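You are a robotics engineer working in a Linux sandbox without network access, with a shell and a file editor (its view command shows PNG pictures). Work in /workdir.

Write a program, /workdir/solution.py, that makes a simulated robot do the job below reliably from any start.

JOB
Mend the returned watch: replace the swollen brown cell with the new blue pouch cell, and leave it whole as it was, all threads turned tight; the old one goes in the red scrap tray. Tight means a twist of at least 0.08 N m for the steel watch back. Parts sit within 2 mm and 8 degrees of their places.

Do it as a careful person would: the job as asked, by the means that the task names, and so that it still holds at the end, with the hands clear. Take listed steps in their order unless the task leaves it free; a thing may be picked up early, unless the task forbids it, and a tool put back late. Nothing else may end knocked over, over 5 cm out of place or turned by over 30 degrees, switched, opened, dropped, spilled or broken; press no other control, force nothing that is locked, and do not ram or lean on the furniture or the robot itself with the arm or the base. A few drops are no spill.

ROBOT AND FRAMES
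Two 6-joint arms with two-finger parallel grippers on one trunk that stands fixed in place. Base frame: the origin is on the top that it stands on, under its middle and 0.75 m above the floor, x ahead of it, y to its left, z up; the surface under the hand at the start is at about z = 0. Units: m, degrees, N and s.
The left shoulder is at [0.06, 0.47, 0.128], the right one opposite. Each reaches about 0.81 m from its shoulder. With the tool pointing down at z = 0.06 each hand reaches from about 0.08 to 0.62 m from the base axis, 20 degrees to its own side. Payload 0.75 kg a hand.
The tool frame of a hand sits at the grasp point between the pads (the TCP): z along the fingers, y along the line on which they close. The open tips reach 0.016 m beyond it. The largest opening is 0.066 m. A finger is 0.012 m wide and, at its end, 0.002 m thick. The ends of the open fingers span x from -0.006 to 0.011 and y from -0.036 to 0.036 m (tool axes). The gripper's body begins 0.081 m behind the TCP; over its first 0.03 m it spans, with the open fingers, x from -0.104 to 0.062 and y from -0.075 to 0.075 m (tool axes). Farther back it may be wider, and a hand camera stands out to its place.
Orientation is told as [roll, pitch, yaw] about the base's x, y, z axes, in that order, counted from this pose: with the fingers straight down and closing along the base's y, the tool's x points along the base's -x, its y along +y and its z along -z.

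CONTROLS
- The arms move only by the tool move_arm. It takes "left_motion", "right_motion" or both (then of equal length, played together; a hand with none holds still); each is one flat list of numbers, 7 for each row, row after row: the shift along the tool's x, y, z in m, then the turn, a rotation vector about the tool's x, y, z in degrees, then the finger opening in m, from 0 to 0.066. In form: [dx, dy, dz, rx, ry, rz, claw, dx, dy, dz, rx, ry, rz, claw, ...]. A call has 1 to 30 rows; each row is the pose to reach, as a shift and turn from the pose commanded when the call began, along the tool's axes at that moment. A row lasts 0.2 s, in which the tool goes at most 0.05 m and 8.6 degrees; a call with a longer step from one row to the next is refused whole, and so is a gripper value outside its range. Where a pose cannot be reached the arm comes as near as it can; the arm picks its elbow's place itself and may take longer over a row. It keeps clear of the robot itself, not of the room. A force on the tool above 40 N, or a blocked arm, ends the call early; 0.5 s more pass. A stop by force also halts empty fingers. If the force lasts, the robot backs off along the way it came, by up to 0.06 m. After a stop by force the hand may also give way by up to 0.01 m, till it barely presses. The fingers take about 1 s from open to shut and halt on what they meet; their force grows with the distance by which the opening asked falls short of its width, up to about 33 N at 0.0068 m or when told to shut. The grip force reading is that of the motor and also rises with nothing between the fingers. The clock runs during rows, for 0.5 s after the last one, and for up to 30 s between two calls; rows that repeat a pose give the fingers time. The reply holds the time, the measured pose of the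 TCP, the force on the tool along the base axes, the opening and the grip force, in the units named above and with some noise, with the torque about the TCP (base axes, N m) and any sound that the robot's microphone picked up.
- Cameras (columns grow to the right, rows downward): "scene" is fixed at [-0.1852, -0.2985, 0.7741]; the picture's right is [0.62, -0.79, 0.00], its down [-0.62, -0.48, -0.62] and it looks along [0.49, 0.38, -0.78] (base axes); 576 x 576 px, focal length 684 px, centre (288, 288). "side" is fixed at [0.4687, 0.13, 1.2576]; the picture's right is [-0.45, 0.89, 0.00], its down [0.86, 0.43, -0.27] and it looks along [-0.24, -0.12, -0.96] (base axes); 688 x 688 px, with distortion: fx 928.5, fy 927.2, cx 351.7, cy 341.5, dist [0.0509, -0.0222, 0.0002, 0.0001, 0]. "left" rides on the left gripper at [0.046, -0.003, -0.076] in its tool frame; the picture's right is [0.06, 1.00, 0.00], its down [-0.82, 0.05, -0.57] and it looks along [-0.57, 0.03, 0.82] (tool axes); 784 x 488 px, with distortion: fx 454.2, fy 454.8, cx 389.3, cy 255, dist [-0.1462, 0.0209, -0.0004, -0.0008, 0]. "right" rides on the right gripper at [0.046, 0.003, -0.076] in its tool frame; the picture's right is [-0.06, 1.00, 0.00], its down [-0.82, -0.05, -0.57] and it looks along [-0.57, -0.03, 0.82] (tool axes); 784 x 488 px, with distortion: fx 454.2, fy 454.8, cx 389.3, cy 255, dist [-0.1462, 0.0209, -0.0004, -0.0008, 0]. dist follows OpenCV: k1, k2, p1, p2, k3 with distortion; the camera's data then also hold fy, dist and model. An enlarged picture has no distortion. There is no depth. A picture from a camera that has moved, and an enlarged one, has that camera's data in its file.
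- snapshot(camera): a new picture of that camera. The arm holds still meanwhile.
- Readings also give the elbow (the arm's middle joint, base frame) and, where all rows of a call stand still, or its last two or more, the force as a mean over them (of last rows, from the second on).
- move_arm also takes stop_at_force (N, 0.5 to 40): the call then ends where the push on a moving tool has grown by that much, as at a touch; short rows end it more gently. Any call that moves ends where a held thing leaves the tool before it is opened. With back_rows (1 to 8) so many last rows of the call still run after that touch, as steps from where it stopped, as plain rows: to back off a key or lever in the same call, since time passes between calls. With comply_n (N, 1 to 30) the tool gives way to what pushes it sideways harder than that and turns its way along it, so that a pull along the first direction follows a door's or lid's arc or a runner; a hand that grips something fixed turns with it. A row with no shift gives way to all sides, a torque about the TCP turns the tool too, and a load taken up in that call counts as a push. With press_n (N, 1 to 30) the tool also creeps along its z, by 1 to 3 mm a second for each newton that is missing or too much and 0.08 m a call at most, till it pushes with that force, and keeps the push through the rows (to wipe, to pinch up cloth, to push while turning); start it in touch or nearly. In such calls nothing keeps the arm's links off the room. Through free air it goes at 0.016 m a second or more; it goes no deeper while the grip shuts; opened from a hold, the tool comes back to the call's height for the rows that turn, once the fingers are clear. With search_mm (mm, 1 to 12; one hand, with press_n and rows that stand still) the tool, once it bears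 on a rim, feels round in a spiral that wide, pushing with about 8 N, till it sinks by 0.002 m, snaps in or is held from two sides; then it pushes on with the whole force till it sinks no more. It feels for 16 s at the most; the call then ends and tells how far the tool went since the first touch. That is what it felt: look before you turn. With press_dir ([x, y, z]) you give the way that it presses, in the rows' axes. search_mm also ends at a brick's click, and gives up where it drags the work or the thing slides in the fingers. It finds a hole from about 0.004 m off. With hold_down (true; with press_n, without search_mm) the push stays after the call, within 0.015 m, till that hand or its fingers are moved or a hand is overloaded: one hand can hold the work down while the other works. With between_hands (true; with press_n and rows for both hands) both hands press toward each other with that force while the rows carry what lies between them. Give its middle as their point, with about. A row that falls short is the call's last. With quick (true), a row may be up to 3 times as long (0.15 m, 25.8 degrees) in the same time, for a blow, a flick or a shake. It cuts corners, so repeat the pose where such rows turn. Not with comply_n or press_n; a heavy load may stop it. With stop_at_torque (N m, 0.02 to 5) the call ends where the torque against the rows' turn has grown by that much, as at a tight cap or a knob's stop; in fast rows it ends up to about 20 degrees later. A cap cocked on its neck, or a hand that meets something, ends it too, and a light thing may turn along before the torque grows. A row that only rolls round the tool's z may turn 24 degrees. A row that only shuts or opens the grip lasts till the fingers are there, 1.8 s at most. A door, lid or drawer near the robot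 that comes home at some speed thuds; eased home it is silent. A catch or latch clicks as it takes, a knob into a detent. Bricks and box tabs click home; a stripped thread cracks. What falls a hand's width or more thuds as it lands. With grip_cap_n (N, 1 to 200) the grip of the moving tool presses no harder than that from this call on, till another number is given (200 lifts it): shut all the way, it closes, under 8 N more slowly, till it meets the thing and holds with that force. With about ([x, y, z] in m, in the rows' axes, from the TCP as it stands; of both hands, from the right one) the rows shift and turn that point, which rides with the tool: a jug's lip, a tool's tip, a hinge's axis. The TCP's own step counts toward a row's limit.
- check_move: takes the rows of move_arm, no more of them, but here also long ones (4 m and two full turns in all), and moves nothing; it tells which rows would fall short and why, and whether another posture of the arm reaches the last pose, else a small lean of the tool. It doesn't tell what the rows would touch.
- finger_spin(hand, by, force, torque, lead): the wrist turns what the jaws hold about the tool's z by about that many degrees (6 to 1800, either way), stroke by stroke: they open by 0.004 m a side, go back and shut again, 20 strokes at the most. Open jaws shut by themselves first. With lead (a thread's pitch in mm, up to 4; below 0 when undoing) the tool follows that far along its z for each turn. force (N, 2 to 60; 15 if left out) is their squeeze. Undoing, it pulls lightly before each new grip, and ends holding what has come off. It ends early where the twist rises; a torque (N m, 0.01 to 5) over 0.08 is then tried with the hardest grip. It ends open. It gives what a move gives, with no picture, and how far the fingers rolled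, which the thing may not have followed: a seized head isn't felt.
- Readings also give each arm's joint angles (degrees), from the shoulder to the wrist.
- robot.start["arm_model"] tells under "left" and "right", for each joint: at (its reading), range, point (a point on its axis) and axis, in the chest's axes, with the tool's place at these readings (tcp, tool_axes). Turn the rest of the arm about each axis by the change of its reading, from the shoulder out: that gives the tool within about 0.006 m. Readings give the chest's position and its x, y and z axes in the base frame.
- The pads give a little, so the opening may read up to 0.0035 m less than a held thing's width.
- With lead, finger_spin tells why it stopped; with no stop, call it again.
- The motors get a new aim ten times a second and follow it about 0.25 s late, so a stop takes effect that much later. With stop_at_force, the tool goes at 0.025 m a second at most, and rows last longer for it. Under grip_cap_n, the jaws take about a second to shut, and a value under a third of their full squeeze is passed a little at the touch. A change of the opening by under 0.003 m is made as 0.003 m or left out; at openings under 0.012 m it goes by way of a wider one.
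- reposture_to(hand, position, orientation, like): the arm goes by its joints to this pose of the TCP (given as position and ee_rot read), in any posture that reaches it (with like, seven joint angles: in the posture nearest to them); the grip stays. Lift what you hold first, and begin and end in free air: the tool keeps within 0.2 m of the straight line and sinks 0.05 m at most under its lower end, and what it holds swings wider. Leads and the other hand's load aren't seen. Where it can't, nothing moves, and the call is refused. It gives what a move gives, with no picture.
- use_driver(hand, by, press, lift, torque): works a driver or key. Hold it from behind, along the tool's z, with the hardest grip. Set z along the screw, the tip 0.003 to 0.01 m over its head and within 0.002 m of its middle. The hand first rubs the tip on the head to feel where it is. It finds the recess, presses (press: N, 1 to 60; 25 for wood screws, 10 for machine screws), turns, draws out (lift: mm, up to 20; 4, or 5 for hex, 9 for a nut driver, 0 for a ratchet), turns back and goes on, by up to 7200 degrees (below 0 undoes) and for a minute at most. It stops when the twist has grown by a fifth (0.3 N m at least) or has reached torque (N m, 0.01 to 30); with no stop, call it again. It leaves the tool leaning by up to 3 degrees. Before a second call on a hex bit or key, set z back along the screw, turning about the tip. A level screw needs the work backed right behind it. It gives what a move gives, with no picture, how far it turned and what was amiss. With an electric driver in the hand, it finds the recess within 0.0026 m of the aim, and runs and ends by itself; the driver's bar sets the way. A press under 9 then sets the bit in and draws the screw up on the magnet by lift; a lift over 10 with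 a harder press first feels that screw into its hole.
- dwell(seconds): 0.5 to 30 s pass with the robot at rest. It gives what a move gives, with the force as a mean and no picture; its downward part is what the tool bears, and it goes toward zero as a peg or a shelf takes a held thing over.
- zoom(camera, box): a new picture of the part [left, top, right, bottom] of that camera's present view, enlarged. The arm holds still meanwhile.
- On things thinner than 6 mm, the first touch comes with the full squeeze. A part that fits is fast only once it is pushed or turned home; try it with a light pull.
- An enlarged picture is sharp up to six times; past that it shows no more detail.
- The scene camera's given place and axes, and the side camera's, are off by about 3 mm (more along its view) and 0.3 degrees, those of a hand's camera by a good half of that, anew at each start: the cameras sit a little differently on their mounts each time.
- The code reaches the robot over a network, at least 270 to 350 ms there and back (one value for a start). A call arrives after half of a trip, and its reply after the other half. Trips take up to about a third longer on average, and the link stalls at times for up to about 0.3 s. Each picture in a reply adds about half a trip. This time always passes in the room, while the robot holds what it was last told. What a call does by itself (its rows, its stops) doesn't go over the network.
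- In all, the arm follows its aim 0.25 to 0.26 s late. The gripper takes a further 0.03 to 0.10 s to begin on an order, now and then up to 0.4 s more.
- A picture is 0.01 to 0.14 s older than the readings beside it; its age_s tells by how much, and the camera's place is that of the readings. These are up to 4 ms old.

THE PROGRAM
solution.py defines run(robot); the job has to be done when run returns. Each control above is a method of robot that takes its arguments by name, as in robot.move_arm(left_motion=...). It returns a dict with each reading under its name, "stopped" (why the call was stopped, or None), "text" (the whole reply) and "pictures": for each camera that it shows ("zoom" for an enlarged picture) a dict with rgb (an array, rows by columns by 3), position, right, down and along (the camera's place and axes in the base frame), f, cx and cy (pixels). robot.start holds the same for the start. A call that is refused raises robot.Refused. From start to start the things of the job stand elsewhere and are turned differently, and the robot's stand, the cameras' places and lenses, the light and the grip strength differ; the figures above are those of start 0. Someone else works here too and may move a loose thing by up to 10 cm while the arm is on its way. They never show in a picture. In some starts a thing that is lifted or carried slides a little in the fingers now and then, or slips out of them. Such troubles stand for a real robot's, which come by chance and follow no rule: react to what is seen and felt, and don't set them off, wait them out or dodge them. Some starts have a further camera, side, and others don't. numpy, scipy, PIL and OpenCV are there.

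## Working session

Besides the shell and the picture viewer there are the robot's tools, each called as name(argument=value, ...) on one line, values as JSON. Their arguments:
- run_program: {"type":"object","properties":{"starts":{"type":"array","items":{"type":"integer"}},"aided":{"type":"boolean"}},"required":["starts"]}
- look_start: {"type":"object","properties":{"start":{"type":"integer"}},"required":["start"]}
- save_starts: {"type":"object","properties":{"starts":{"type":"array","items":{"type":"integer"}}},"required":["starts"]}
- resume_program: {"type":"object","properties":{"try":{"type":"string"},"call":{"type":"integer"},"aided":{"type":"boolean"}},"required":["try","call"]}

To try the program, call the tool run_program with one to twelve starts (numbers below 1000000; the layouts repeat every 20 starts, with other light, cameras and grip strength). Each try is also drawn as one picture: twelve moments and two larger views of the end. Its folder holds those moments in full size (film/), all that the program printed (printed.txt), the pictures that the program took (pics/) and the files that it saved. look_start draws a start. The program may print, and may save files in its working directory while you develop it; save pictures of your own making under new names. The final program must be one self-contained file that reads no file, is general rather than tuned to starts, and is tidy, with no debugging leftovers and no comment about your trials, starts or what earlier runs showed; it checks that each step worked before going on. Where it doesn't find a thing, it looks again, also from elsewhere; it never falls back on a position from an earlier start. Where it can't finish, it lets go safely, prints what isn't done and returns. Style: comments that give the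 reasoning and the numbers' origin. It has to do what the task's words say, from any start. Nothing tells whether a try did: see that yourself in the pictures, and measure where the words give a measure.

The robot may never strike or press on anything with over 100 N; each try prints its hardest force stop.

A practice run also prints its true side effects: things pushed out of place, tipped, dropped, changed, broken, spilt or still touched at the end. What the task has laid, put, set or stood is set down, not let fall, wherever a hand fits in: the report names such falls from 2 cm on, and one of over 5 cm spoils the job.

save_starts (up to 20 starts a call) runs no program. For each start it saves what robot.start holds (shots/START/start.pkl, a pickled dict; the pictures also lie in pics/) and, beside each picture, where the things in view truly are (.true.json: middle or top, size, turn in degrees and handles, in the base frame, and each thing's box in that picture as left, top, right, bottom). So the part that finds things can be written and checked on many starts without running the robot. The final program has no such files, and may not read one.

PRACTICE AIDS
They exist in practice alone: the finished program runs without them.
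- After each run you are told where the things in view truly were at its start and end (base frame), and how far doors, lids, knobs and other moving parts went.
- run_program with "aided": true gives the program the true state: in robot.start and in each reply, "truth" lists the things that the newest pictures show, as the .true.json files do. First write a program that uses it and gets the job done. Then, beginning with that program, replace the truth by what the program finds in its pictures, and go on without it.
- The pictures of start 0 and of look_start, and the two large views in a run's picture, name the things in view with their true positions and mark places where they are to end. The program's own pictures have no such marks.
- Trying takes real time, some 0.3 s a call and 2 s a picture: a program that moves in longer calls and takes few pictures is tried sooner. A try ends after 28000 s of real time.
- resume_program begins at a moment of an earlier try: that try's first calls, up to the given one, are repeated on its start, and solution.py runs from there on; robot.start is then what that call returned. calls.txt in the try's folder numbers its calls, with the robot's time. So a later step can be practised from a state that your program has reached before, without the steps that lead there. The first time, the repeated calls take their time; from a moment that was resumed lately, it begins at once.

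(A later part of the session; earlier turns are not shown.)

```bash
cd /workdir; cat dev/models.py; cat dev/arm.py
```

```text
from vis import *
HP=dict(tabx=61.95,taby=11.93,tab0=2.2,tab1=2.5,R=41.85,b0=0.3,b1=7.15,pr=2.84,px=21.5,py=18.05,p0=14.1,p1=18.4,dr=13.43,dz=32.6,sr=33,sz=14.2)
def holder(p=HP,back=True):
    m=Model()
    for s in (1,-1):
        o=oblong(p['tabx']-36,p['taby']*2,s*(p['tabx']+36)/2,n=(18,20))
        m.solid(o,0,3).edge(o,p['tab1'],'warm',-1,FAR).edge(o,p['tab0'],'warm',-1,NEAR)
    m.solid(circle(41.5),0,9).edge(circle(p['R'],n=120),p['b1'],'warm',-1,FAR).edge(circle(p['R'],n=120),p['b0'],'warm',-1,NEAR)
    m.solid(circle(33),10,14).edge(circle(p['sr'],n=100),p['sz'],'light',0)
    for sx in (1,-1):
        for sy in (1,-1): m.prism(circle(p['pr'],sx*p['px'],sy*p['py'],n=20),p['p0'],p['p1'],'light',1)
    if back: m.solid(circle(23),19,32).edge(circle(p['dr'],n=54),p['dz'],'light',-1)
    return m
def rest():
    m=Model()
    m.prism(oblong(170,90,n=(30,50)),1.1,3.5,'warm',-1)
    for i in (-1,0,1):
        for j in (-1,1): m.prism(oblong(36.1,12.2,i*56,j*22,n=(6,16)),4.6,12,'warm',1)
    return m
def fingers(w):
    m=Model()
    for s in (1,-1):
        y=w/2-0.1
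        m.line((7.3,s*y,16.1),(-1.7,s*y,16.2),(0,-s,1),14,'light',-1)
        m.line((-1.7,s*y,16.2),(-12.55,s*(y+3.0),-14),(-1,-s,0),20,'light',-1)
        m.line((8.17,s*(y+2.2),16),(14.16,s*(y+15.24),-14),(1,0,1),20,'light',-1)
    return m
def finger_hulls(w):
    out=[]
    for s in (1,-1):
        y=w/2
        out.append(np.array([(8.5,s*y,16.3),(-2,s*y,16.3),(8.5,s*(y+2.4),16.3),(20,s*(y+27),-40),(-29,s*(y+7),-60),(-29,s*(y+60),-60),(15,s*(y+60),-55)]))
        out.append(np.array([(27,s*(y+4),-45),(27,s*(y+40),-45),(-20,s*(y+40),-60),(-20,s*(y+4),-60),(36,s*(y+3),-65),(36,s*(y+40),-65)]))
    return out
def ends(lx,ly,n):
    P,N=oblong(lx,ly,n=(n,4)); k=N[:,0]!=0; return P[k],N[k]
def opened():
    m=holder(back=False); m.edge(circle(20.76,n=80),19.73,'warm',1,NEAR)
    m.solid(circle(19),20,21).edge(circle(17.96,n=100),21.43,'red',1)
    for s in (1,-1):
        for t in (1,-1): m.solid(oblong(5,5,s*11.5,t*9.5),21,23.3)
    return m
def cell(): return Model().solid(oblong(24,20),0,5).edge(oblong(14.24,16.62,n=(20,18)),5,'warm',-1).edge(ends(17.3,16,18),5,'warm',-1)
def clip(): return Model().solid(oblong(30.6,12),0,6.4).edge(oblong(30.6,12.06,n=(14,30)),6.42,'light',0,FAR).edge(oblong(30.6,12.06,n=(14,30)),6.0,'light',0,NEAR).edge(circle(2.19,n=20),9.07,'light',0)
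def coil(): return Model().solid(circle(12.9),0,2.7).edge(circle(12.03,n=70),2.7,'warm',1).edge(circle(3.5,n=24),2.7,'warm',-1,FAR)
def back(): return Model().solid(circle(23),0,12.5).edge(circle(13.43,n=70),13.3,'light',-1)
from vis import *
DOWN = pose(turn=(0, 180, 0))
JOINTS = [0, 1, 3, 4, 5, 6]

def between(A, B, s):
    T = pose(turn=s * turn_of(B @ inv(A))) @ A
    T[:3, 3] = A[:3, 3] + s * (B[:3, 3] - A[:3, 3])
    return T
def gap(A, B):
    """from A to B"""
    return np.r_[B[:3, 3] - A[:3, 3], turn_of(B @ inv(A))]

class Chain:
    def __init__(self, model, chest):
        self.q0 = np.array(model['at'])[JOINTS]
        self.points = 1e3 * (np.array(model['point'])[JOINTS] + chest)
        axes = np.array(model['axis'])[JOINTS]
        self.axes = axes / np.linalg.norm(axes, axis=1, keepdims=True)
        self.tool = pose(1e3 * (np.array(model['tcp']) + chest))
        self.tool[:3, :3] = Rotation.from_matrix(np.array(model['tool_axes']).T).as_matrix()
    def forward(self, q):
        turns = Rotation.from_rotvec(self.axes * (q - self.q0)[:, None], degrees=True).as_matrix()
        T, points, axes = np.eye(4), [], []
        for R, p, a in zip(turns, self.points, self.axes):
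            points.append(apply(T, p))
            axes.append(T[:3, :3] @ a)
            T = T @ np.block([[R, (p - R @ p)[:, None]], [np.zeros((1, 3)), 1]])
        T = T @ self.tool
        return T, np.vstack([np.radians(np.cross(axes, T[:3, 3] - np.array(points))).T, np.array(axes).T])
    def inverse(self, T, q):
        q = np.array(q, float)
        for _ in range(40):
            now, J = self.forward(q)
            e = gap(now, T)
            if np.abs(e).max() < 1e-3:
                break
            d = np.linalg.solve(J.T @ J + 1e-4 * np.eye(6), J.T @ e)
            q += d * min(1, 20 / np.abs(d).max())
        return q

class Arm:
    def __init__(self, link, side):
        self.link, self.side = link, side
        start = link.robot.start
        self.chain = Chain(start['arm_model'][side], start['chest position'])
        self.aim = self.reading()
        self.claw = 66.0
        self.band = np.array([[0, .2], [-.6, 1.15], [-.15, .55], [.3, .15], [0, .15], [0, .2]])
        self.doubt = np.array([np.diag([.4, d / 5]) ** 2 for d in self.band[:, 1]])
        self.log = []
    def value(self, name):
        return self.link.last[self.side + '_' + name]
    def reading(self):
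        T = pose(1e3 * np.array(self.value('position')))
        T[:3, :3] = Rotation.from_euler('xyz', self.value('ee_rot'), degrees=True).as_matrix() @ DOWN[:3, :3]
        return T
    def joints(self):
        return self.chain.inverse(self.reading(), np.array(self.value('joint angles'))[JOINTS])
    def send(self, aims, claw=None, **options):
        if claw is not None:
            self.claw = claw
        while len(aims) > 30:
            self.send(aims[:25], **options); aims = aims[25:]
        rows = []
        for T in aims:
            D = inv(self.aim) @ T
            rows += [*(D[:3, 3] / 1e3), *turn_of(D), self.claw / 1e3]
        reply = self.link.call('move_arm', **{self.side + '_motion': [float(v) for v in rows]}, **options)
        self.aim = pose(aims[-1][:3, 3], turn_of(aims[-1]))
        q=self.joints(); self.link.rec=getattr(self.link,'rec',[])+[dict(side=self.side,q=q,lead=self.chain.inverse(self.aim,q)-q,J=self.chain.forward(q)[1],F=self.value('contact_force'),M=self.value('ft_torque'),mean=reply.get(self.side+'_mean force'),t=reply['clock'],opt=options,stopped=reply['stopped'],text=reply['text'])]
        return reply
    def learn(self, before, way):
        q = self.joints()
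        lead = self.chain.inverse(self.aim, q) - q
        for j in range(6):
            centre, half = self.band[j]
            self.doubt[j, 0, 0] += 0.04 ** 2 + (0.01 * np.abs(q - before).max()) ** 2
            moved = q[j] - before[j]
            side = np.sign(lead[j] - centre)
            if way[j] * moved > 0.2 + 0.1 * half:
                side = way[j]
            elif abs(lead[j] - centre) < half:
                continue
            h = np.array([1, side])
            gain = self.doubt[j] @ h / (h @ self.doubt[j] @ h + 0.15 ** 2)
            self.band[j] += gain * (lead[j] - h @ self.band[j])
            self.doubt[j] -= np.outer(gain, h @ self.doubt[j])
        return q, lead
    def shift(self, dq, speed=15.0, hold=2, tag='', free=True, **options):
        q = self.joints()
        way = np.where(np.abs(dq) > 0.03, np.sign(dq), 0)
        lead = self.band[:, 0] + way * self.band[:, 1]
        e = gap(self.chain.forward(q)[0], self.chain.forward(q + dq)[0])
        n = int(max(1, np.ceil(np.linalg.norm(e[:3]) / (0.2 * speed)), np.ceil(np.linalg.norm(e[3:]) / 6)))
        aims = [self.chain.forward(q + lead + dq * s)[0] for s in np.linspace(0 if n > 1 else 1, 1, n + (n > 1))]
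        self.send(aims + aims[-1:] * hold, **options)
        if not free: return
        q1, l1 = self.learn(q, way)
        self.log.append((tag, q, dq, lead, q1, l1, self.band.copy()))
    def plan(self, goal, tol):
        q = self.joints()
        now, J = self.chain.forward(q)
        e = gap(now, goal)
        if np.linalg.norm(e[:3]) > 6 or np.linalg.norm(e[3:]) > 3:
            return self.chain.inverse(goal, q) - q
        best = None
        for still in ((), (1,), (2,), (1, 2)):
            free = [j for j in range(6) if j not in still]
            A = J[:, free] / tol[:, None]
            dq = np.zeros(6)
            dq[free] = np.linalg.lstsq(A, e / tol, rcond=None)[0]
            cost = (((e - J @ dq) / tol) ** 2).sum() + 0.5 * (1 not in still) + 0.2 * (2 not in still)
            if best is None or cost < best[0]:
                best = (cost, dq)
        return best[1]
    def settle(self, goal, tol=(0.3, 0.3, 0.6, 1.0, 1.0, 0.7), tries=10, speed=15.0, tag=''):
        tol = np.array(tol)
        for k in range(tries):
            e = gap(self.reading(), goal)
            if (np.abs(e) <= tol).all():
                break
            self.shift(self.plan(goal, tol), speed, tag=tag + str(k))
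        return k, gap(self.reading(), goal)

class Link:
    def __init__(self, robot):
        self.robot, self.last = robot, robot.start
    def call(self, name, **args):
        reply = getattr(self.robot, name)(**args)
        if 'clock' in reply:
            self.last = reply
        return reply
```

```bash
cd /workdir; cat dev/hand.py; cat solution.py
```

```text
from arm import *; from models import *
import pickle
np.set_printoptions(precision=2,suppress=True,linewidth=170)
class Hand(Arm):
    def __init__(self, link, side):
        super().__init__(link, side)
        self.full = View(link.robot.start['pictures'][side])
        self.told_mount = inv(self.reading()) @ self.full.T
        self.mount = self.told_mount
        self.slip, self.lean = np.zeros(3), np.eye(4)
    def true(self, T=None):
        T = self.reading() if T is None else T
        out = self.lean @ T
        out[:3, 3] = T[:3, 3] + self.slip
        return out
    def as_read(self, T):
        out = inv(self.lean) @ T
        out[:3, 3] = T[:3, 3] - self.slip
        return out
    def opening(self): return 1e3*self.value('grip_width')
    def picture(self, points=None, name=None):
        if points is None:
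            reply = self.link.call('snapshot', camera=self.side)
        else:
            uv = self.full.pixels(apply(inv(self.true() @ self.mount), points))
            size = np.array([self.full.w, self.full.h])
            lo, hi = np.clip(uv.min(0), 0, size), np.clip(uv.max(0), 0, size)
            span = size * np.clip(((hi - lo) / size).max(), 0.2, 1)
            lo = np.clip((lo + hi - span) / 2, 0, size - span)
            reply = self.link.call('zoom', camera=self.side, box=[int(v) for v in (*lo, *(lo + span))])
        pic = next(iter(reply['pictures'].values()))
        view = View(pic)
        view.read = view.T @ inv(self.told_mount)
        view.hidden = hull_mask(view, [apply(inv(self.mount), h) for h in finger_hulls(self.opening())], 3)
        self.link.n = getattr(self.link,'n',0)+1
        pickle.dump((pic,{**{k:v for k,v in self.link.last.items() if k!='pictures'},'cam':self.true(view.read)@self.mount,'mount':self.mount,'told':self.told_mount,'side':self.side},reply.get('truth')),open('%03d_%s.pkl'%(self.link.n,name),'wb'))
        return view
    def calibrate(self, view=None):
        view = view or self.picture(apply(self.true(),[(20,50,16),(20,-50,16),(-15,45,-15),(-15,-45,-15)]),'cal')
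        m = fingers(66); X0 = inv(self.told_mount)
        fit = refine(view, m, X0, [2,2,2,.17,.17,.17], start=search(view, m, X0, None, 35, depths=(-3,0,3), coarse=2))
        self.mount = inv(fit.X)
        print('mount', fit.share, (self.told_mount@fit.X)[:3,3])
    def look(self, model, W, radius, first=False, name='look', fixed=True):
        view = self.picture(apply(W,np.c_[circle(radius)[0],np.full(len(circle(radius)[0]),10)]), name)
        X = inv(self.true(view.read) @ self.mount) @ W
        if first: X = search(view, model, X, view.hidden, 130, (-4,0,4), (-8,0,8))
        fit = refine(view, model, X, [10]*3+[4]*3 if first else [3]*3+[1]*3, view.hidden)
        if not fixed:
            E = self.true(view.read) @ self.mount @ fit.X
            W = flat(*E[:2,3],0,yaw_of(E))
        T = W @ inv(fit.X) @ inv(self.mount)
        if fit.share<0.6: print(name,'share %.2f'%fit.share,fit.count,'change',gap(self.true(view.read),T))
        if fit.share>0.5:
            self.slip = T[:3,3]-view.read[:3,3]; self.lean = pose(turn=turn_of(T @ inv(view.read)))
        return view, W
    def travel(self, T, speed=150, **kw):
        q=self.joints(); self.shift(self.chain.inverse(self.as_read(T),q)-q, speed, **kw)
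    def go(self, T, **kw):
        k,e=self.settle(self.as_read(T), **kw); self.link.log=getattr(self.link,"log",[])+[(k,e)]
    def grip(self, w, **kw):
        q=self.joints(); A=self.chain.forward(q+self.band[:,0])[0]
        self.send([A]); self.send([A],claw=w,**kw); self.show('grip')
    def rebase(self):
        self.aim=self.chain.forward(self.joints()+self.band[:,0])[0]; self.doubt[:,0,0]=0.7**2
    def show(self,tag=''):
        T=self.true(); print(tag,'t',self.link.last['clock'],T[:3,3],turn_of(T@inv(DOWN)),'F',self.value('contact_force'),self.value('ft_torque'),'w',self.opening(),self.value('grasp_force'),self.link.last['stopped'])
def truth(r,name):
    for t in r['truth']:
        if name in t['name'] and 'centre' in t: return flat(t['centre'][0]*1e3,t['centre'][1]*1e3,0,t['yaw'])
def extra(r):
    return ' | '.join(l for l in r['text'].split('\n') if not l.startswith(('left_','right_','chest','clock')))
def side_zoom(link,P,half,name,cam='side'):
    v=View(link.robot.start['pictures'][cam]) if not hasattr(link,'views') else link.views[cam]
    u=v.pixels(apply(inv(v.T),[P]))[0]; r=link.call('zoom',camera=cam,box=[int(x) for x in (*(u-half),*(u+half))])
    pickle.dump((r['pictures']['zoom'],{},r.get('truth')),open(name+'.pkl','wb'))
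def disc(): return Model().edge(circle(13.43,n=60),0,'light',-1)
def disc_at(h,view,W,z=32.6):
    C=h.true(view.read)@h.mount
    X0=inv(C)@W@flat(0,0,z)
    fit=refine(view,disc(),X0,[5,5,5,3,3,.01],view.hidden,start=search(view,disc(),X0,view.hidden,60))
    T=inv(W)@C@fit.X
    print('   disc',round(fit.share,2),T[:3,3],turn_of(T)[:2]); return T
def roll(h,deg,step=20,**kw):
    n=int(np.ceil(abs(deg)/step)); r=h.send([h.aim@flat(yaw=-deg*(i+1)/n) for i in range(n)]+[h.aim@flat(yaw=-deg)],**kw); h.show('roll'); return r
def tr(r,name): return [(t['name'],t['centre'],t['size'],t['yaw'],t['tilt'],t['foot_top_z']) for t in r['truth'] if name in t['name'] and 'centre' in t]
def ring(W,r,z): return apply(W,np.c_[circle(r)[0],np.full(len(circle(r)[0]),z)])
def tips(x,y,z,yaw): return flat(x,y,z,yaw)@DOWN@pose((-3,0,-16.1))
def open_back(link,R,W,rest_):
    w=W[:2,3]
    R.travel(flat(*w,110)@DOWN); R.calibrate()
    R.look(holder(),W,75,True)
    R.travel(flat(*w,62,-30)@DOWN,50); R.go(flat(*w,56,-30)@DOWN); R.look(holder(),W,70)
    for i in range(5):
        R.go(flat(*w,41.5,-30)@DOWN,tol=(.6,.6,1,1,1,3))
        R.grip(0,grip_cap_n=20)
        roll(R,120 if i<4 else 140)
        if i<4: R.grip(58); roll(R,-120)
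    R.travel(flat(*w,70,110)@DOWN,20)
    p=apply(rest_,[56,0,0]); y=yaw_of(rest_)+90
    R.travel(flat(*p[:2],70,y)@DOWN,80); R.look(rest(),rest_,90,True)
    R.go(flat(*p[:2],45,y)@DOWN); R.look(rest(),rest_,90)
    R.go(flat(*p[:2],33,y)@DOWN); R.grip(60); R.travel(flat(*p[:2],70,y)@DOWN,80);R.look(rest(),rest_,90)
def save(link,hands,name='state'):
    pickle.dump([{k:v for k,v in h.__dict__.items() if k not in('link','log')} for h in hands],open(name+'.st','wb'))
    print('saved',name,link.last['clock'])
def restore(robot,path):
    link=Link(robot); out=[]
    for d in pickle.load(open(path,'rb')):
        h=Hand.__new__(Hand); h.__dict__.update(d); h.link=link; h.log=[]; out.append(h)
    return link,out
def see(h,model,P,r,first=True,round_=False,name='part'):
    view=h.picture(ring(P,r,3),name); C=h.true(view.read)@h.mount; X0=inv(C)@P
    X=search(view,model,X0,view.hidden,100,(-6,0,6),(-2,0,2)) if first else X0
    fit=refine(view,model,X0,[3,3,3,3,3,.01 if round_ else 6],view.hidden,start=X)
    T=C@fit.X; print('  ',name,'%.2f'%fit.share,T[:3,3],turn_of(T)); return T, inv(h.true(view.read))@T
def step(R,T,free=True,speed=15):
    R.travel(T,speed,free=free); print('   err',gap(T,R.true()))
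def twist(R,n=3):
    out=[]
    for i in range(n): R.send([R.aim]); out.append(R.value('ft_torque')[2])
    return np.mean(out)
import sys,pickle; sys.path.insert(0,'/workdir/dev')
from hand import *
def chk(h,T):
    via=T.copy(); via[2,3]=200; rows=[]
    for A in (via,T):
        D=inv(h.aim)@A; rows+=[*(D[:3,3]/1e3),*turn_of(D),.04]
    return h.link.robot.check_move(**{h.side+'_motion':[float(v) for v in rows]})
def run(robot):
    link=Link(robot); R=Hand(link,'right'); L=Hand(link,'left')
    W=truth(robot.start,'case'); w=W[:2,3]; C=truth(robot.start,'pouch'); T=truth(robot.start,'tray'); seen=set()
    def row(h,name,p,z,yaws):
        bad=[]
        for y in yaws:
            r=chk(h,tips(*p,z,y)); t=r['text']
            if 'short' in t and 'none' not in t.lower() and 'no row' not in t.lower(): bad.append(y)
            k=t[:25]
            if k not in seen and len(seen)<3: seen.add(k); print({a:b for a,b in r.items() if a not in('truth',)})
        print(h.side,name,p,'bad',bad)
    L.travel(flat(200,330,260)@DOWN)
    row(R,'watch',w,22,range(-90,180,30)); row(R,'cell',C[:2,3],12,range(-90,180,30))
    R.travel(flat(200,-330,260)@DOWN)
    row(L,'watch',w,22,range(-150,100,30))
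    if T is not None: row(L,'tray',T[:2,3],5,range(-150,100,30))
```

View /workdir/start0/pics/000_scene.png

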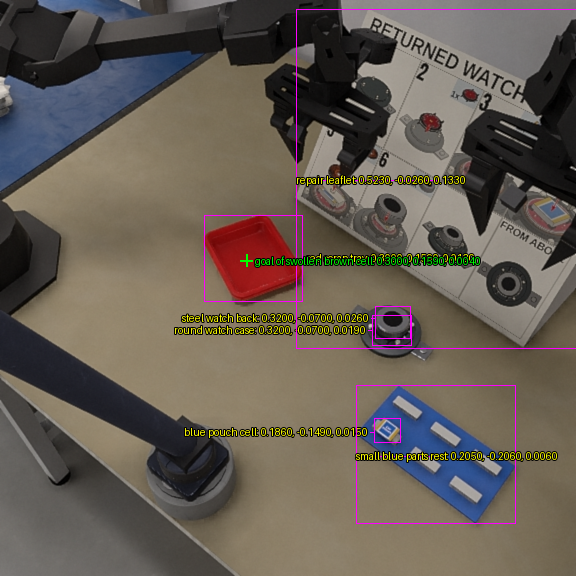

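View /workdir/start0/pics/000_side.png

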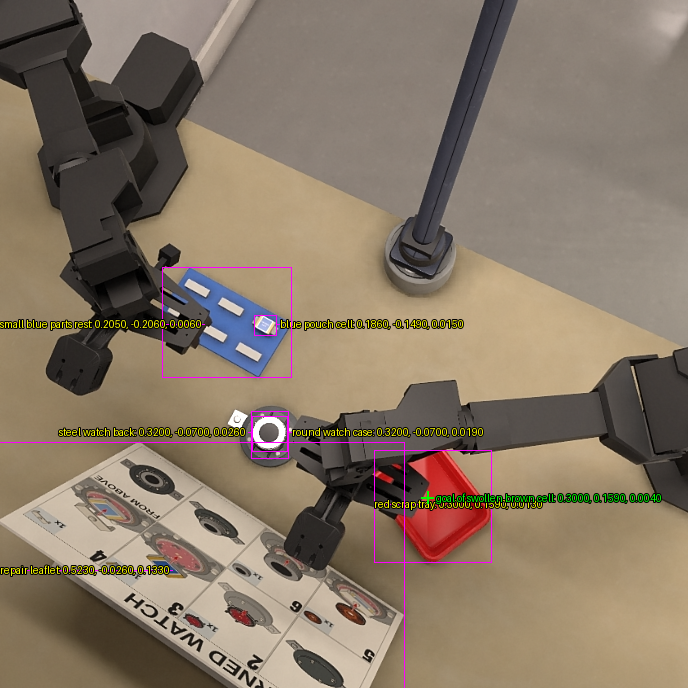

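```bash
cd /workdir; ls runs; ls shots/0 shots/0/pics; cat shots/0/pics/*scene*.true.json | head -c 5000; cat dev/lib0.py; cat dev/ortho2.py dev/mont.py; ls runs/018_start14 | head -80
```

```text
002_start7
003_start10
004_start0
004_start10
004_start7
005_start0
005_start10
005_start7
006_start10
007_start14
008_start3
008_start8
009_start14
010_start14
011_start14
012_start14
013_start14
014_start14
015_start14
016_start14
017_start14
018_start14
019_start21
019_start5
020_start5
021_start5
022_start5
023_start1
023_start11
023_start9
shots/0:
pics
start.pkl

shots/0/pics:
000_left.json
000_left.png
000_left.true.json
000_right.json
000_right.png
000_right.true.json
000_scene.json
000_scene.png
000_scene.true.json
000_side.json
000_side.png
000_side.true.json
{"time_s": 0.0, "things": [{"name": "blue pouch cell", "centre": [0.186, -0.149, 0.015], "size": [0.024, 0.02, 0.005], "yaw": -93.0, "tilt": 0, "foot_top_z": [0.012, 0.017], "box": [374, 418, 400, 442]}, {"name": "round watch case", "centre": [0.32, -0.07, 0.019], "size": [0.049, 0.058, 0.009], "yaw": -90.0, "tilt": 0, "foot_top_z": [0.014, 0.023], "box": [372, 315, 411, 345]}, {"name": "steel watch back", "centre": [0.32, -0.07, 0.026], "size": [0.046, 0.046, 0.013], "yaw": -90.0, "tilt": 0, "foot_top_z": [0.019, 0.033], "box": [375, 306, 410, 338]}, {"name": "red scrap tray", "top": [0.3, 0.159, 0.004], "size": [0.11, 0.08], "yaw": -117.0}, {"name": "red scrap tray", "centre": [0.3, 0.159, 0.013], "size": [0.14, 0.11, 0.026], "yaw": -117.0, "tilt": 0, "foot_top_z": [0.0, 0.026], "box": [204, 215, 302, 301]}, {"name": "repair leaflet", "centre": [0.523, -0.026, 0.133], "size": [0.42, 0.193, 0.265], "yaw": -96.0, "tilt": 0, "foot_top_z": [0.0, 0.265], "box": [296, 9, 576, 348]}, {"name": "small blue parts rest",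 "centre": [0.205, -0.206, 0.006], "size": [0.17, 0.09, 0.012], "yaw": -93.0, "tilt": 0, "foot_top_z": [0.0, 0.012], "box": [356, 385, 515, 523]}]}import numpy as np, pickle
from scipy.spatial.transform import Rotation as Rot
R0=np.diag([-1.,1,-1])
def ori(rpy): return Rot.from_euler('xyz',rpy,degrees=True).as_matrix()@R0
def rpy(R): return Rot.from_matrix(R@R0).as_euler('xyz',degrees=True)
class Arm:
    def __init__(s,robot,side,sh):
        s.r=robot; s.side=side; s.sh=sh; s.claw=0.066
        sh.setdefault('last',robot.start)
        s.cp=s.p.copy(); s.cR=s.R.copy()
    @property
    def last(s): return s.sh['last']
    @property
    def p(s): return np.array(s.last[s.side+'_position'])
    @property
    def R(s): return ori(s.last[s.side+'_ee_rot'])
    def note(s,r):
        if s.side+'_position' in r: s.sh['last']=r
        return r
    def show(s,tag=''):
        l=s.last
        print(tag,'t',l['clock'],'p',np.round(s.p*1e3,1),'cmd',np.round(s.cp*1e3,1),'rot',l[s.side+'_ee_rot'],'F',l[s.side+'_contact_force'],l.get(s.side+'_mean force'),'T',l[s.side+'_ft_torque'],'w',l[s.side+'_grip_width'],l[s.side+'_grasp_force'],'stop',l['stopped'])
    def rows(s,dp,dR=None,claw=None,step=0.03,hold=0,n=None):
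        rv=np.zeros(3) if dR is None else Rot.from_matrix(s.cR.T@dR@s.cR).as_rotvec(degrees=True)
        d=s.cR.T@np.asarray(dp,float)
        if n is None: n=int(max(1,np.ceil(np.linalg.norm(d)/step),np.ceil(np.linalg.norm(rv)/8)))
        if claw is not None: s.claw=claw
        rows=[list(d*(i+1)/n)+list(rv*(i+1)/n)+[s.claw] for i in range(n)]
        rows+= [rows[-1]]*hold
        return [float(x) for r in rows for x in r]
    def rel(s,dp,dR=None,claw=None,step=0.03,hold=0,n=None,**kw):
        r=s.note(s.r.move_arm(**{s.side+'_motion':s.rows(dp,dR,claw,step,hold,n)},**kw))
        s.cp=s.cp+dp
        if dR is not None: s.cR=Rot.from_matrix(dR@s.cR).as_matrix()
        return r
    def to(s,p,R=None,**kw):
        return s.rel(np.asarray(p)-s.p,None if R is None else R@s.R.T,**kw)
    def cmd(s,p,R=None,**kw):
        return s.rel(np.asarray(p)-s.cp,None if R is None else R@s.cR.T,**kw)
    def snap(s,name=None,box=None,cam=None):
        cam=cam or s.side
        r=s.r.snapshot(camera=cam) if box is None else s.r.zoom(camera=cam,box=box)
        pic=list(r['pictures'].values())[0]
        if name: pickle.dump((pic,{k:v for k,v in s.last.items() if k!='pictures'},r.get('truth')),open(name+'.pkl','wb'))
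        return pic
def truth(r,name):
    for t in r['truth']:
        if name in t['name'] and 'centre' in t: return t
def proj(pic,P):
    d=np.atleast_2d(P)-pic['position']; z=d@pic['along']; x=d@pic['right']/z; y=d@pic['down']/z
    k=pic.get('dist',np.zeros(5)); r2=x*x+y*y; g=1+k[0]*r2+k[1]*r2*r2
    return np.c_[pic['f']*(x*g+2*k[2]*x*y+k[3]*(r2+2*x*x))+pic['cx'],pic.get('fy',pic['f'])*(y*g+k[2]*(r2+2*y*y)+2*k[3]*x*y)+pic['cy']]
def boxat(pic,P,half):
    u=proj(pic,P)[0]; h,w=pic['rgb'].shape[:2]; hy=half*h/w
    x=int(np.clip(u[0]-half,0,w-2*half)); y=int(np.clip(u[1]-hy,0,h-2*hy))
    return [x,y,int(x+2*half),int(y+2*hy)]
from ba import *
def ortho(f,W,z,h=22,res=0.06,grid=2,gain=1.3,X=None):
    v,r,tr=load(f); X=inv(r['cam'])@W if X is None else X
    xs=np.arange(-h,h,res); A,B=np.meshgrid(xs,-xs)
    u=v.pixels(apply(X,np.c_[A.ravel(),B.ravel(),np.full(A.size,z)])).astype(np.float32).reshape(*A.shape,2)
    im=np.clip(cv2.remap(v.rgb,u[...,0],u[...,1],cv2.INTER_CUBIC)*float(gain),0,255).astype(np.uint8); ov=im.copy()
    for k in range(-int(h/grid),int(h/grid)+1):
        x=int(round((k*grid+h)/res)); cv2.line(ov,(x,0),(x,9999),(0,255,0)); cv2.line(ov,(0,x),(9999,x),(0,255,0))
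        if k%2==0: cv2.putText(im,'%g'%(k*grid),(x+1,12),0,0.4,(255,255,0)); cv2.putText(im,'%g'%(-k*grid),(1,x-2),0,0.4,(255,255,0))
    return (im*0.85+ov*0.15).astype(np.uint8)
if __name__=='__main__':
    W=flat(270,-20,0,-90); g=lambda r,n: glob.glob('../runs/%s_start14/*%s.pkl'%(r,n))[0]
    mont([ortho(g('013','empty0'),W,21.3),ortho(g('013','empty90'),W,21.3),ortho(g('013','old0'),W,26.4),ortho(g('012','_in0'),W,27.7)])
import sys,pickle
from PIL import Image, ImageDraw
import numpy as np
def load(f):
    if f.endswith('.pkl'):
        o=pickle.load(open(f,'rb')); return Image.fromarray(o[0]['rgb'])
    return Image.open(f).convert('RGB')
def mont(fs,out='/workdir/v/a.png',cols=2,sc=1):
    ims=[load(f) if isinstance(f,str) else Image.fromarray(f) for f in fs]
    w=int(max(i.width for i in ims)*sc); h=int(max(i.height for i in ims)*sc)
    M=Image.new('RGB',(w*cols,h*((len(ims)+cols-1)//cols)))
    for k,i in enumerate(ims):
        i=i.resize((int(i.width*sc),int(i.height*sc)),Image.LANCZOS)
        if isinstance(fs[k],str): ImageDraw.Draw(i).text((3,3),'/'.join(fs[k].split('/')[-3:]),fill=(255,255,0))
        M.paste(i,(w*(k%cols),h*(k//cols)))
    M.save(out)
if __name__=='__main__':
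    mont(sys.argv[3:],cols=int(sys.argv[1]),sc=float(sys.argv[2]))
001_look.pkl
002_clip.pkl
003_look.pkl
004_clip.pkl
005_look.pkl
006_clip.pkl
007_look.pkl
008_clip.pkl
009_look.pkl
010_clip.pkl
011_look.pkl
012_clip.pkl
calls.txt
film
film.png
pics
printed.txt
solution.py
state.st
```

```bash
cd /workdir; for r in 013_start14 015_start14 016_start14 018_start14 022_start5; do echo "=== $r"; cat runs/$r/solution.py; done; ls runs/011_start14 runs/012_start14 runs/013_start14 runs/015_start14 runs/016_start14 | grep pkl | tr '\n' ' '
```

```text
=== 013_start14
import sys,pickle; sys.path.insert(0,'/workdir/dev')
from hand import *
def run(robot):
    print(robot.start.keys(), robot.start['pictures'].keys())
    link,(R,L)=restore(robot,'/workdir/runs/012_start14/state.st')
    W=flat(270,-20,0,-90); w=W[:2,3]; rest_=flat(149,-238,0,-98)
    R.grip(38)
    R.go(tips(*w,33,0)); R.look(holder(back=False),W,70)
    R.go(tips(*w,24.5,0)); R.picture(ring(W,26,25),'clip0')
    R.grip(0,grip_cap_n=8); R.picture(ring(W,26,25),'clip1')
    R.go(tips(*w,40,0)); R.picture(ring(W,26,30),'clip2'); print(tr(link.last,'clip'),tr(link.last,'brown'))
    R.travel(tips(*w,55,0))
    p=apply(rest_,[0,22,0]); y=yaw_of(rest_)+180
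    R.travel(tips(*p[:2],55,y),80); R.look(rest(),rest_,90,True)
    R.go(tips(*p[:2],22,y)); R.look(rest(),rest_,90); print(tr(link.last,'clip'))
    R.go(tips(*p[:2],10.5,y)); R.picture(ring(rest_@flat(0,22),26,12),'clip3'); R.grip(40); R.go(tips(*p[:2],25,y)); R.picture(ring(rest_@flat(0,22),26,12),'clip4'); print(tr(link.last,'clip'))
    R.travel(tips(*p[:2],55,y),80); R.grip(50)
    R.travel(tips(200,-250,150,0))
    L.travel(tips(*w,120,0));L.calibrate();L.look(holder(back=False),W,70,True);L.travel(tips(*w,50,0))
    for yaw in (0,45,90,-45,-90):
        L.go(tips(*w,36,yaw)); L.look(holder(back=False),W,70); L.picture(ring(W,26,25),'old%d'%yaw)
    L.grip(28)
    L.go(tips(*w,30,-90)); L.look(holder(back=False),W,70)
    L.go(tips(*w,22.8,-90)); L.picture(ring(W,26,25),'oldg0')
    L.grip(0,grip_cap_n=8); L.picture(ring(W,26,25),'oldg1')
    L.go(tips(*w,40,-90)); L.picture(ring(W,26,30),'oldg2'); print(tr(link.last,'brown'))
    L.travel(tips(*w,70,-90)); T=flat(200,158,0,-68); p=T[:2,3]
    L.travel(tips(*p,70,-68)); L.picture(None,'tray0');L.go(tips(*p,35,-68)); L.picture(None,'tray1'); print(tr(link.last,'brown'))
    L.go(tips(*p,10,-68)); L.picture(None,'tray2'); print(tr(link.last,'brown')); L.grip(30); L.travel(tips(*p,70,-68)); L.picture(None,'tray3'); print(tr(link.last,'brown'))
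    L.travel(flat(250,330,220)@DOWN)
    R.travel(tips(*w,55,90)); R.look(holder(back=False),W,70,True)
    for yaw in (90,45,0,-45,-90):
        R.go(tips(*w,32,yaw)); R.look(holder(back=False),W,70); R.picture(ring(W,26,22),'empty%d'%yaw)
    R.grip(50); save(link,[R,L])
=== 015_start14
import sys,pickle; sys.path.insert(0,'/workdir/dev')
from hand import *
def run(robot):
    link,(R,L)=restore(robot,'/workdir/runs/013_start14/state.st')
    W=flat(270,-20,0,-90); w=W[:2,3]; rest_=flat(149,-238,0,-98)
    for name,model,P,rel,z,op,seat,rd in (('blue',cell(),rest_@flat(-56,-22,12),180,1.3,28,21.43,0),('clip',clip(),rest_@flat(0,22,7,90),90,3,40,21.43,0),('coil',coil(),rest_@flat(0,-22,12),180,-.7,36,27.9,1)):
        R.grip(op); G=tips(0,0,z,rel)
        R.travel(tips(*w,60,yaw_of(R.true()@DOWN))); R.travel(flat(0,0,45)@P@G); R.look(rest(),rest_,90,True)
        R.go(flat(0,0,12)@P@G); R.look(rest(),rest_,90); Q,_=see(R,model,P,22,True,rd,name)
        P=flat(*Q[:2,3],P[2,3],yaw_of(Q)); R.go(P@G); R.grip(0,grip_cap_n=8)
        R.travel(flat(0,0,45)@P@G,40); S=W@flat(0,0,seat)
        R.travel(flat(0,0,35)@S@G); R.look(opened(),W,70,True); I=inv(G)
        for up in (10,4):
            R.go(flat(0,0,up)@S@inv(I)); R.look(opened(),W,45); _,I=see(R,model,R.true()@I,22,True,rd,name)
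        R.go(flat(0,0,4)@S@inv(I)); R.go(flat(0,0,0.3)@S@inv(I),tries=3); R.look(opened(),W,45); see(R,model,R.true()@I,22,True,rd,name); print(tr(link.last,name))
        R.grip(op); R.travel(flat(0,0,10)@R.true(),20); R.look(opened(),W,45); see(R,model,S,22,True,rd,name); print(tr(link.last,name))
    R.grip(60); P=rest_@flat(56,0,12); G=flat(0,0,22,90)@DOWN
    R.travel(tips(*w,60,0)); R.travel(flat(0,0,45)@P@G); R.look(rest(),rest_,90,True)
    R.go(flat(0,0,15)@P@G); R.look(rest(),rest_,90); Q,_=see(R,back(),P,32,True,1,'back')
    P=flat(*Q[:2,3],P[2,3],yaw_of(P)); R.go(P@G); R.grip(0,grip_cap_n=12)
    R.travel(flat(0,0,45)@P@G,40); S=W@flat(0,0,21,110)
    R.travel(flat(0,0,35)@S@G); R.look(opened(),W,70,True); I=inv(G)
    for up in (14,6):
        R.go(flat(0,0,up)@S@inv(I)); R.look(holder(back=False),W,60); _,I=see(R,back(),R.true()@I,32,True,1,'back')
    R.go(flat(0,0,4)@S@inv(I)); R.I=I
    print([k for k,e in link.log]); save(link,[R,L])
=== 016_start14
import sys,pickle; sys.path.insert(0,'/workdir/dev')
from hand import *
def run(robot):
    link,(R,L)=restore(robot,'/workdir/runs/015_start14/state.st')
    W=flat(270,-20,0,-90); w=W[:2,3]; S=W@flat(0,0,21.43)
    R.rebase(); R.claw=40; R.show(); R.look(opened(),W,60)
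    R.travel(tips(*w,36,0),20); R.grip(16)
    for f in (3,6,10,15,20):
        R.go(tips(*w,33,0)); R.look(opened(),W,45); R.go(tips(*w,30.5,0))
        r=R.send([R.aim]*8,press_n=f); R.show('press %d'%f); print(extra(r)); R.look(opened(),W,45); R.show()
        R.rebase(); R.travel(tips(*w,36,0),20); R.look(opened(),W,45); see(R,clip(),S,22,True,0,'clip'); print(tr(link.last,'clip'))
=== 018_start14
import sys,pickle; sys.path.insert(0,'/workdir/dev')
from hand import *
def step(R,T,free=True,speed=15):
    R.travel(T,speed,free=free); print('   err',gap(T,R.true()))
def run(robot):
    link,(R,L)=restore(robot,'/workdir/runs/015_start14/state.st'); R.band=np.array([[0, .2], [-.6, 1.0], [-.15, .5], [.3, .15], [0, .15], [0, .2]])
    W=flat(270,-20,0,-90); w=W[:2,3]; S=W@flat(0,0,21.43); rest_=flat(149,-238,0,-98)
    R.rebase(); R.claw=0; I=inv(tips(0,0,3,90))
    for up in (25,15): R.go(flat(0,0,up)@S@inv(I))
    R.look(opened(),W,45); _,I=see(R,clip(),R.true()@I,22,True,0,'clip')
    for up in (10,7,4.5,2.5): step(R,flat(0,0,up)@S@inv(I))
    step(R,flat(0,0,1)@S@inv(I),False)
    R.grip(40); R.travel(tips(*w,36,0),20); R.look(opened(),W,45); see(R,clip(),S,22,True,0,'clip'); R.grip(16)
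    for f in (2,6,10,15):
        R.go(tips(*w,33,0)); R.travel(tips(*w,30,0),15); keep=R.band.copy(),R.aim
        r=R.send([R.aim]*8,press_n=f); R.show('press %d'%f); print(extra(r)[:-70]); print(tr(link.last,'clip'))
        R.rebase(); R.travel(tips(*w,38,0),20); R.grip(40); R.look(opened(),W,45); see(R,clip(),S,22,True,0,'clip'); R.grip(16)
    R.grip(36); save(link,[R,L])
=== 022_start5
import sys,pickle; sys.path.insert(0,'/workdir/dev')
from hand import *
def run(robot):
    link,(R,L)=restore(robot,'/workdir/runs/020_start5/state.st'); R.show=lambda *a:None
    W=flat(270,-20,0,-90); w=W[:2,3]; out=[]
    def ex(r): return ' '.join(l for l in r['text'].split('\n') if not l.startswith(('left','right','chest','clock')))
    def rep(tag,n=2):
        t=twist(R,n); print(tag,'Mz %.3f'%t,'aim %.1f'%yaw_of(R.aim@DOWN),'read %.1f'%yaw_of(R.reading()@DOWN),'back',tr(link.last,'back')[0][3],'w',round(R.opening(),1),R.value('grasp_force'),R.value('contact_force'))
    roll(R,90); R.grip(58); R.go(flat(*w,41.5,60)@DOWN); R.grip(0,grip_cap_n=200); rep('0')
    for i in range(6): roll(R,-12); rep('-12',1)
    r=roll(R,-40,8,stop_at_torque=0.12); print(ex(r)); R.aim=R.reading(); rep('stop')
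    R.grip(58); R.go(tips(*w,25.5,20)); R.grip(0); rep('regrip')
    for i in range(14):
        r=R.send([R.aim@flat(3,0,0,1)@flat(-3)]*2); rep('-1'+ex(r))
    R.grip(58); rep('open')
001_cal.pkl 002_look.pkl 003_look.pkl 004_look.pkl 005_look.pkl 006_look.pkl 007_look.pkl 008_look.pkl 009_in-90.pkl 010_look.pkl 011_in-45.pkl 012_look.pkl 013_in0.pkl 014_look.pkl 015_in45.pkl 016_look.pkl 017_in90.pkl 001_cal.pkl 002_look.pkl 003_look.pkl 004_look.pkl 005_look.pkl 006_look.pkl 007_look.pkl 008_look.pkl 009_look.pkl 010_coil0.pkl 011_coil1.pkl 012_coil2.pkl 013_look.pkl 014_look.pkl 015_coil3.pkl 016_coil4.pkl 017_look.pkl 018_look.pkl 019_in90.pkl 020_look.pkl 021_in45.pkl 022_look.pkl 023_in0.pkl 024_look.pkl 025_in-45.pkl 026_look.pkl 027_in-90.pkl open_scene.pkl open_side.pkl 001_look.pkl 002_clip0.pkl 003_clip1.pkl 004_clip2.pkl 005_look.pkl 006_look.pkl 007_clip3.pkl 008_clip4.pkl 009_cal.pkl 010_look.pkl 011_look.pkl 012_old0.pkl 013_look.pkl 014_old45.pkl 015_look.pkl 016_old90.pkl 017_look.pkl 018_old-45.pkl 019_look.pkl 020_old-90.pkl 021_look.pkl 022_oldg0.pkl 023_oldg1.pkl 024_oldg2.pkl 025_tray0.pkl 026_tray1.pkl 027_tray2.pkl 028_tray3.pkl 029_look.pkl 030_look.pkl 031_empty90.pkl 032_look.pkl 033_empty45.pkl 034_look.pkl 035_empty0.pkl 036_look.pkl 037_empty-45.pkl 038_look.pkl 039_empty-90.pkl 001_look.pkl 002_look.pkl 003_blue.pkl 004_look.pkl 005_look.pkl 006_blue.pkl 007_look.pkl 008_blue.pkl 009_look.pkl 010_blue.pkl 011_look.pkl 012_blue.pkl 013_look.pkl 014_look.pkl 015_clip.pkl 016_look.pkl 017_look.pkl 018_clip.pkl 019_look.pkl 020_clip.pkl 021_look.pkl 022_clip.pkl 023_look.pkl 024_clip.pkl 025_look.pkl 026_look.pkl 027_coil.pkl 028_look.pkl 029_look.pkl 030_coil.pkl 031_look.pkl 032_coil.pkl 033_look.pkl 034_coil.pkl 035_look.pkl 036_coil.pkl 037_look.pkl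 038_look.pkl 039_back.pkl 040_look.pkl 041_look.pkl 042_back.pkl 043_look.pkl 044_back.pkl 001_look.pkl 002_look.pkl 003_look.pkl 004_look.pkl 005_clip.pkl 006_look.pkl 007_look.pkl 008_look.pkl 009_clip.pkl 010_look.pkl 011_look.pkl 012_look.pkl 013_clip.pkl 014_look.pkl 015_look.pkl 016_look.pkl 017_clip.pkl 018_look.pkl 019_look.pkl 020_look.pkl 021_clip.pkl 
```

```bash
cd /workdir; python3 dev/mont.py 4 0.62 $(for i in 0 1 2 3 4 5 6 7 8 9 10 11; do echo shots/$i/pics/000_scene.png; done); cat dev/t9.py; cat dev/ba.py
```

```text
from ba import *; from models import *
np.set_printoptions(precision=2,suppress=True,linewidth=150)
def rounded(lx,ly,r):
    P,N=oblong(lx,ly,n=(20,28)); k=(np.abs(P[:,0])<lx/2-16)|(np.abs(P[:,1])<ly/2-16); return P[k],N[k]
def tray(p):
    o=rounded(p['lx'],p['ly'],0)
    return Model().solid(oblong(130,100),0,26).edge(o,p['z1'],'red',1,FAR).edge(o,p['z0'],'red',1,NEAR)
items=[]
for s in (0,1,2,3,4,5,8,9,10,12,14,15):
    st=pickle.load(open(f'../shots/{s}/start.pkl','rb'))
    import json
    for cam in ('scene','side'):
        tr=json.load(open(f'../shots/{s}/pics/000_{cam}.true.json'))['things']
        try: W=tpose(tr,'tray')
        except: continue
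        v=View(st['pictures'][cam]); X0=inv(v.T)@W
        items.append(dict(view=v,X=search(v,tray(dict(lx=140,ly=110,z1=26,z0=24)),X0,None,12,coarse=1),X0=X0,sigma=[5,5,3,.3,.3,.3]))
for n in ('025_tray0','026_tray1','027_tray2','028_tray3'):
    v,r,tr=load(f'../runs/013_start14/{n}.pkl'); X0=inv(r['cam'])@flat(201,159,0,-68)
    hid=hull_mask(v,[apply(inv(r['mount']),h) for h in finger_hulls(1e3*r['left_grip_width'])],3)
    items.append(dict(view=v,X=X0,X0=X0,sigma=[3,3,1,.5,.5,1],hidden=hid))
p=ba(tray,dict(lx=140,ly=110,z1=26,z0=24),['lx','ly','z1','z0'],items,8,6)
ims=[draw(o['view'],o['fit']) for o in (items[2],items[-3])]
def build(p,kind):
    if kind=='rest': m=rest(); x,y,z=-56+p['dx'],-22+p['dy'],12
    else: m=opened(); x,y,z=p['wx'],p['wy'],21.43
    P,N=ends(p['yx'],16,18)
    return m.solid(oblong(24,20,x,y),z,z+5).edge(oblong(p['bx'],p['by'],x,y,n=(20,18)),z+p['h'],'warm',-1).edge((P+(x,y),N),z+p['h'],'warm',-1)
items=[]
for f,kind in [('015_start14/011_look','w'),('015_start14/012_blue','w'),('015_start14/002_look','rest'),('015_start14/003_blue','rest'),('015_start14/001_look','rest')]+[('016_start14/'+f[-12:-4],'w') for f in sorted(glob.glob('../runs/016_start14/*look.pkl'))[:1]]:
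    v,r,tr=load(f'../runs/{f}.pkl'); X0=inv(r['cam'])@(flat(149,-238,0,-98) if kind=='rest' else flat(270,-20,0,-90))
    hid=hull_mask(v,[apply(inv(r['mount']),h) for h in finger_hulls(1e3*r['right_grip_width'])],3)
    P0=dict(dx=0,dy=0,wx=0,wy=0,bx=14.24,by=16.62,yx=17.3,h=5)
    items.append(dict(view=v,X=search(v,build(P0,kind),X0,hid,60),X0=X0,sigma=[3,3,3,1,1,1],hidden=hid,args=(kind,)))
ba(build,P0,list(P0),items,8,8); ba(build,P0,list(P0)[:-1],items,8,5)
mont(ims+[draw(o['view'],o['fit']) for o in items[1:5]])
import sys,pickle,glob,time; sys.path.insert(0,'/workdir/dev')
from vis import *; from mont import mont; from lib0 import ori
def toolT(r,side): 
    T=np.eye(4); T[:3,:3]=ori(r[side+'_ee_rot']); T[:3,3]=np.array(r[side+'_position'])*1e3; return T
def load(f):
    pic,r,tr=pickle.load(open(f,'rb')); return View(pic),r,tr
def tpose(tr,name):
    t=[t for t in tr if name in t['name'] and 'centre' in t][0]
    return flat(t['centre'][0]*1e3,t['centre'][1]*1e3,0,t['yaw'])
def ba(build,p,free,items,iters=8,reach0=8,verbose=True):
    """items: list of dict(view,X,hidden,sigma,X0)"""
    p=dict(p)
    for it in range(iters):
        cache={}
        reach=max(3,reach0*0.75**it)
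        A=np.eye(len(free))/3**2; b=np.zeros(len(free)); shares=[]
        for o in items:
            a=o.get('args',())
            if a not in cache: cache[a]=(build(p,*a),[build({**p,k:p[k]+0.02},*a) for k in free])
            m,ms=cache[a]
            v=o['view']; fit=refine(v,m,o['X0'],o['sigma'],o.get('hidden'),(reach*1.3,reach),start=o['X']); o['X']=X=fit.X; o['fit']=fit
            shares.append(fit.share)
            if not hasattr(fit,'dbg'): continue
            rows,goal,n,good,res,trust,idx=fit.dbg; P=rows[:,:3]; now=v.pixels(apply(X,P))
            J=np.stack([((v.pixels(apply(X@pose(d[:3],d[3:]),P))-now)*n).sum(1)/0.01 for d in 0.01*np.eye(6)],1)
            G=np.stack([((v.pixels(apply(X,mm.rows[idx,:3]))-now)*n).sum(1)/0.02 for mm in ms],1)
            w=trust/(1+(res/(reach/2.5))**2)**2/4
            H=J.T@(J*w[:,None])+np.diag(np.array(o['sigma'],float)**-2); B=J.T@(G*w[:,None])
            D=inv(o['X0'])@X; g=J.T@(w*res)-np.r_[D[:3,3],turn_of(D)]/np.array(o['sigma'],float)**2
            A+=G.T@(G*w[:,None])-B.T@np.linalg.solve(H,B); b+=G.T@(w*res)-B.T@np.linalg.solve(H,g)
        d=np.linalg.solve(A,b)
        for k,x in zip(free,d): p[k]+=x
    sd=np.sqrt(np.diag(np.linalg.inv(A)))
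    if verbose: print('share %.2f min %.2f'%(np.mean(shares),np.min(shares)),', '.join('%s=%.2f(%.2f)'%(k,p[k],s) for k,s in zip(free,sd)))
    return p
```

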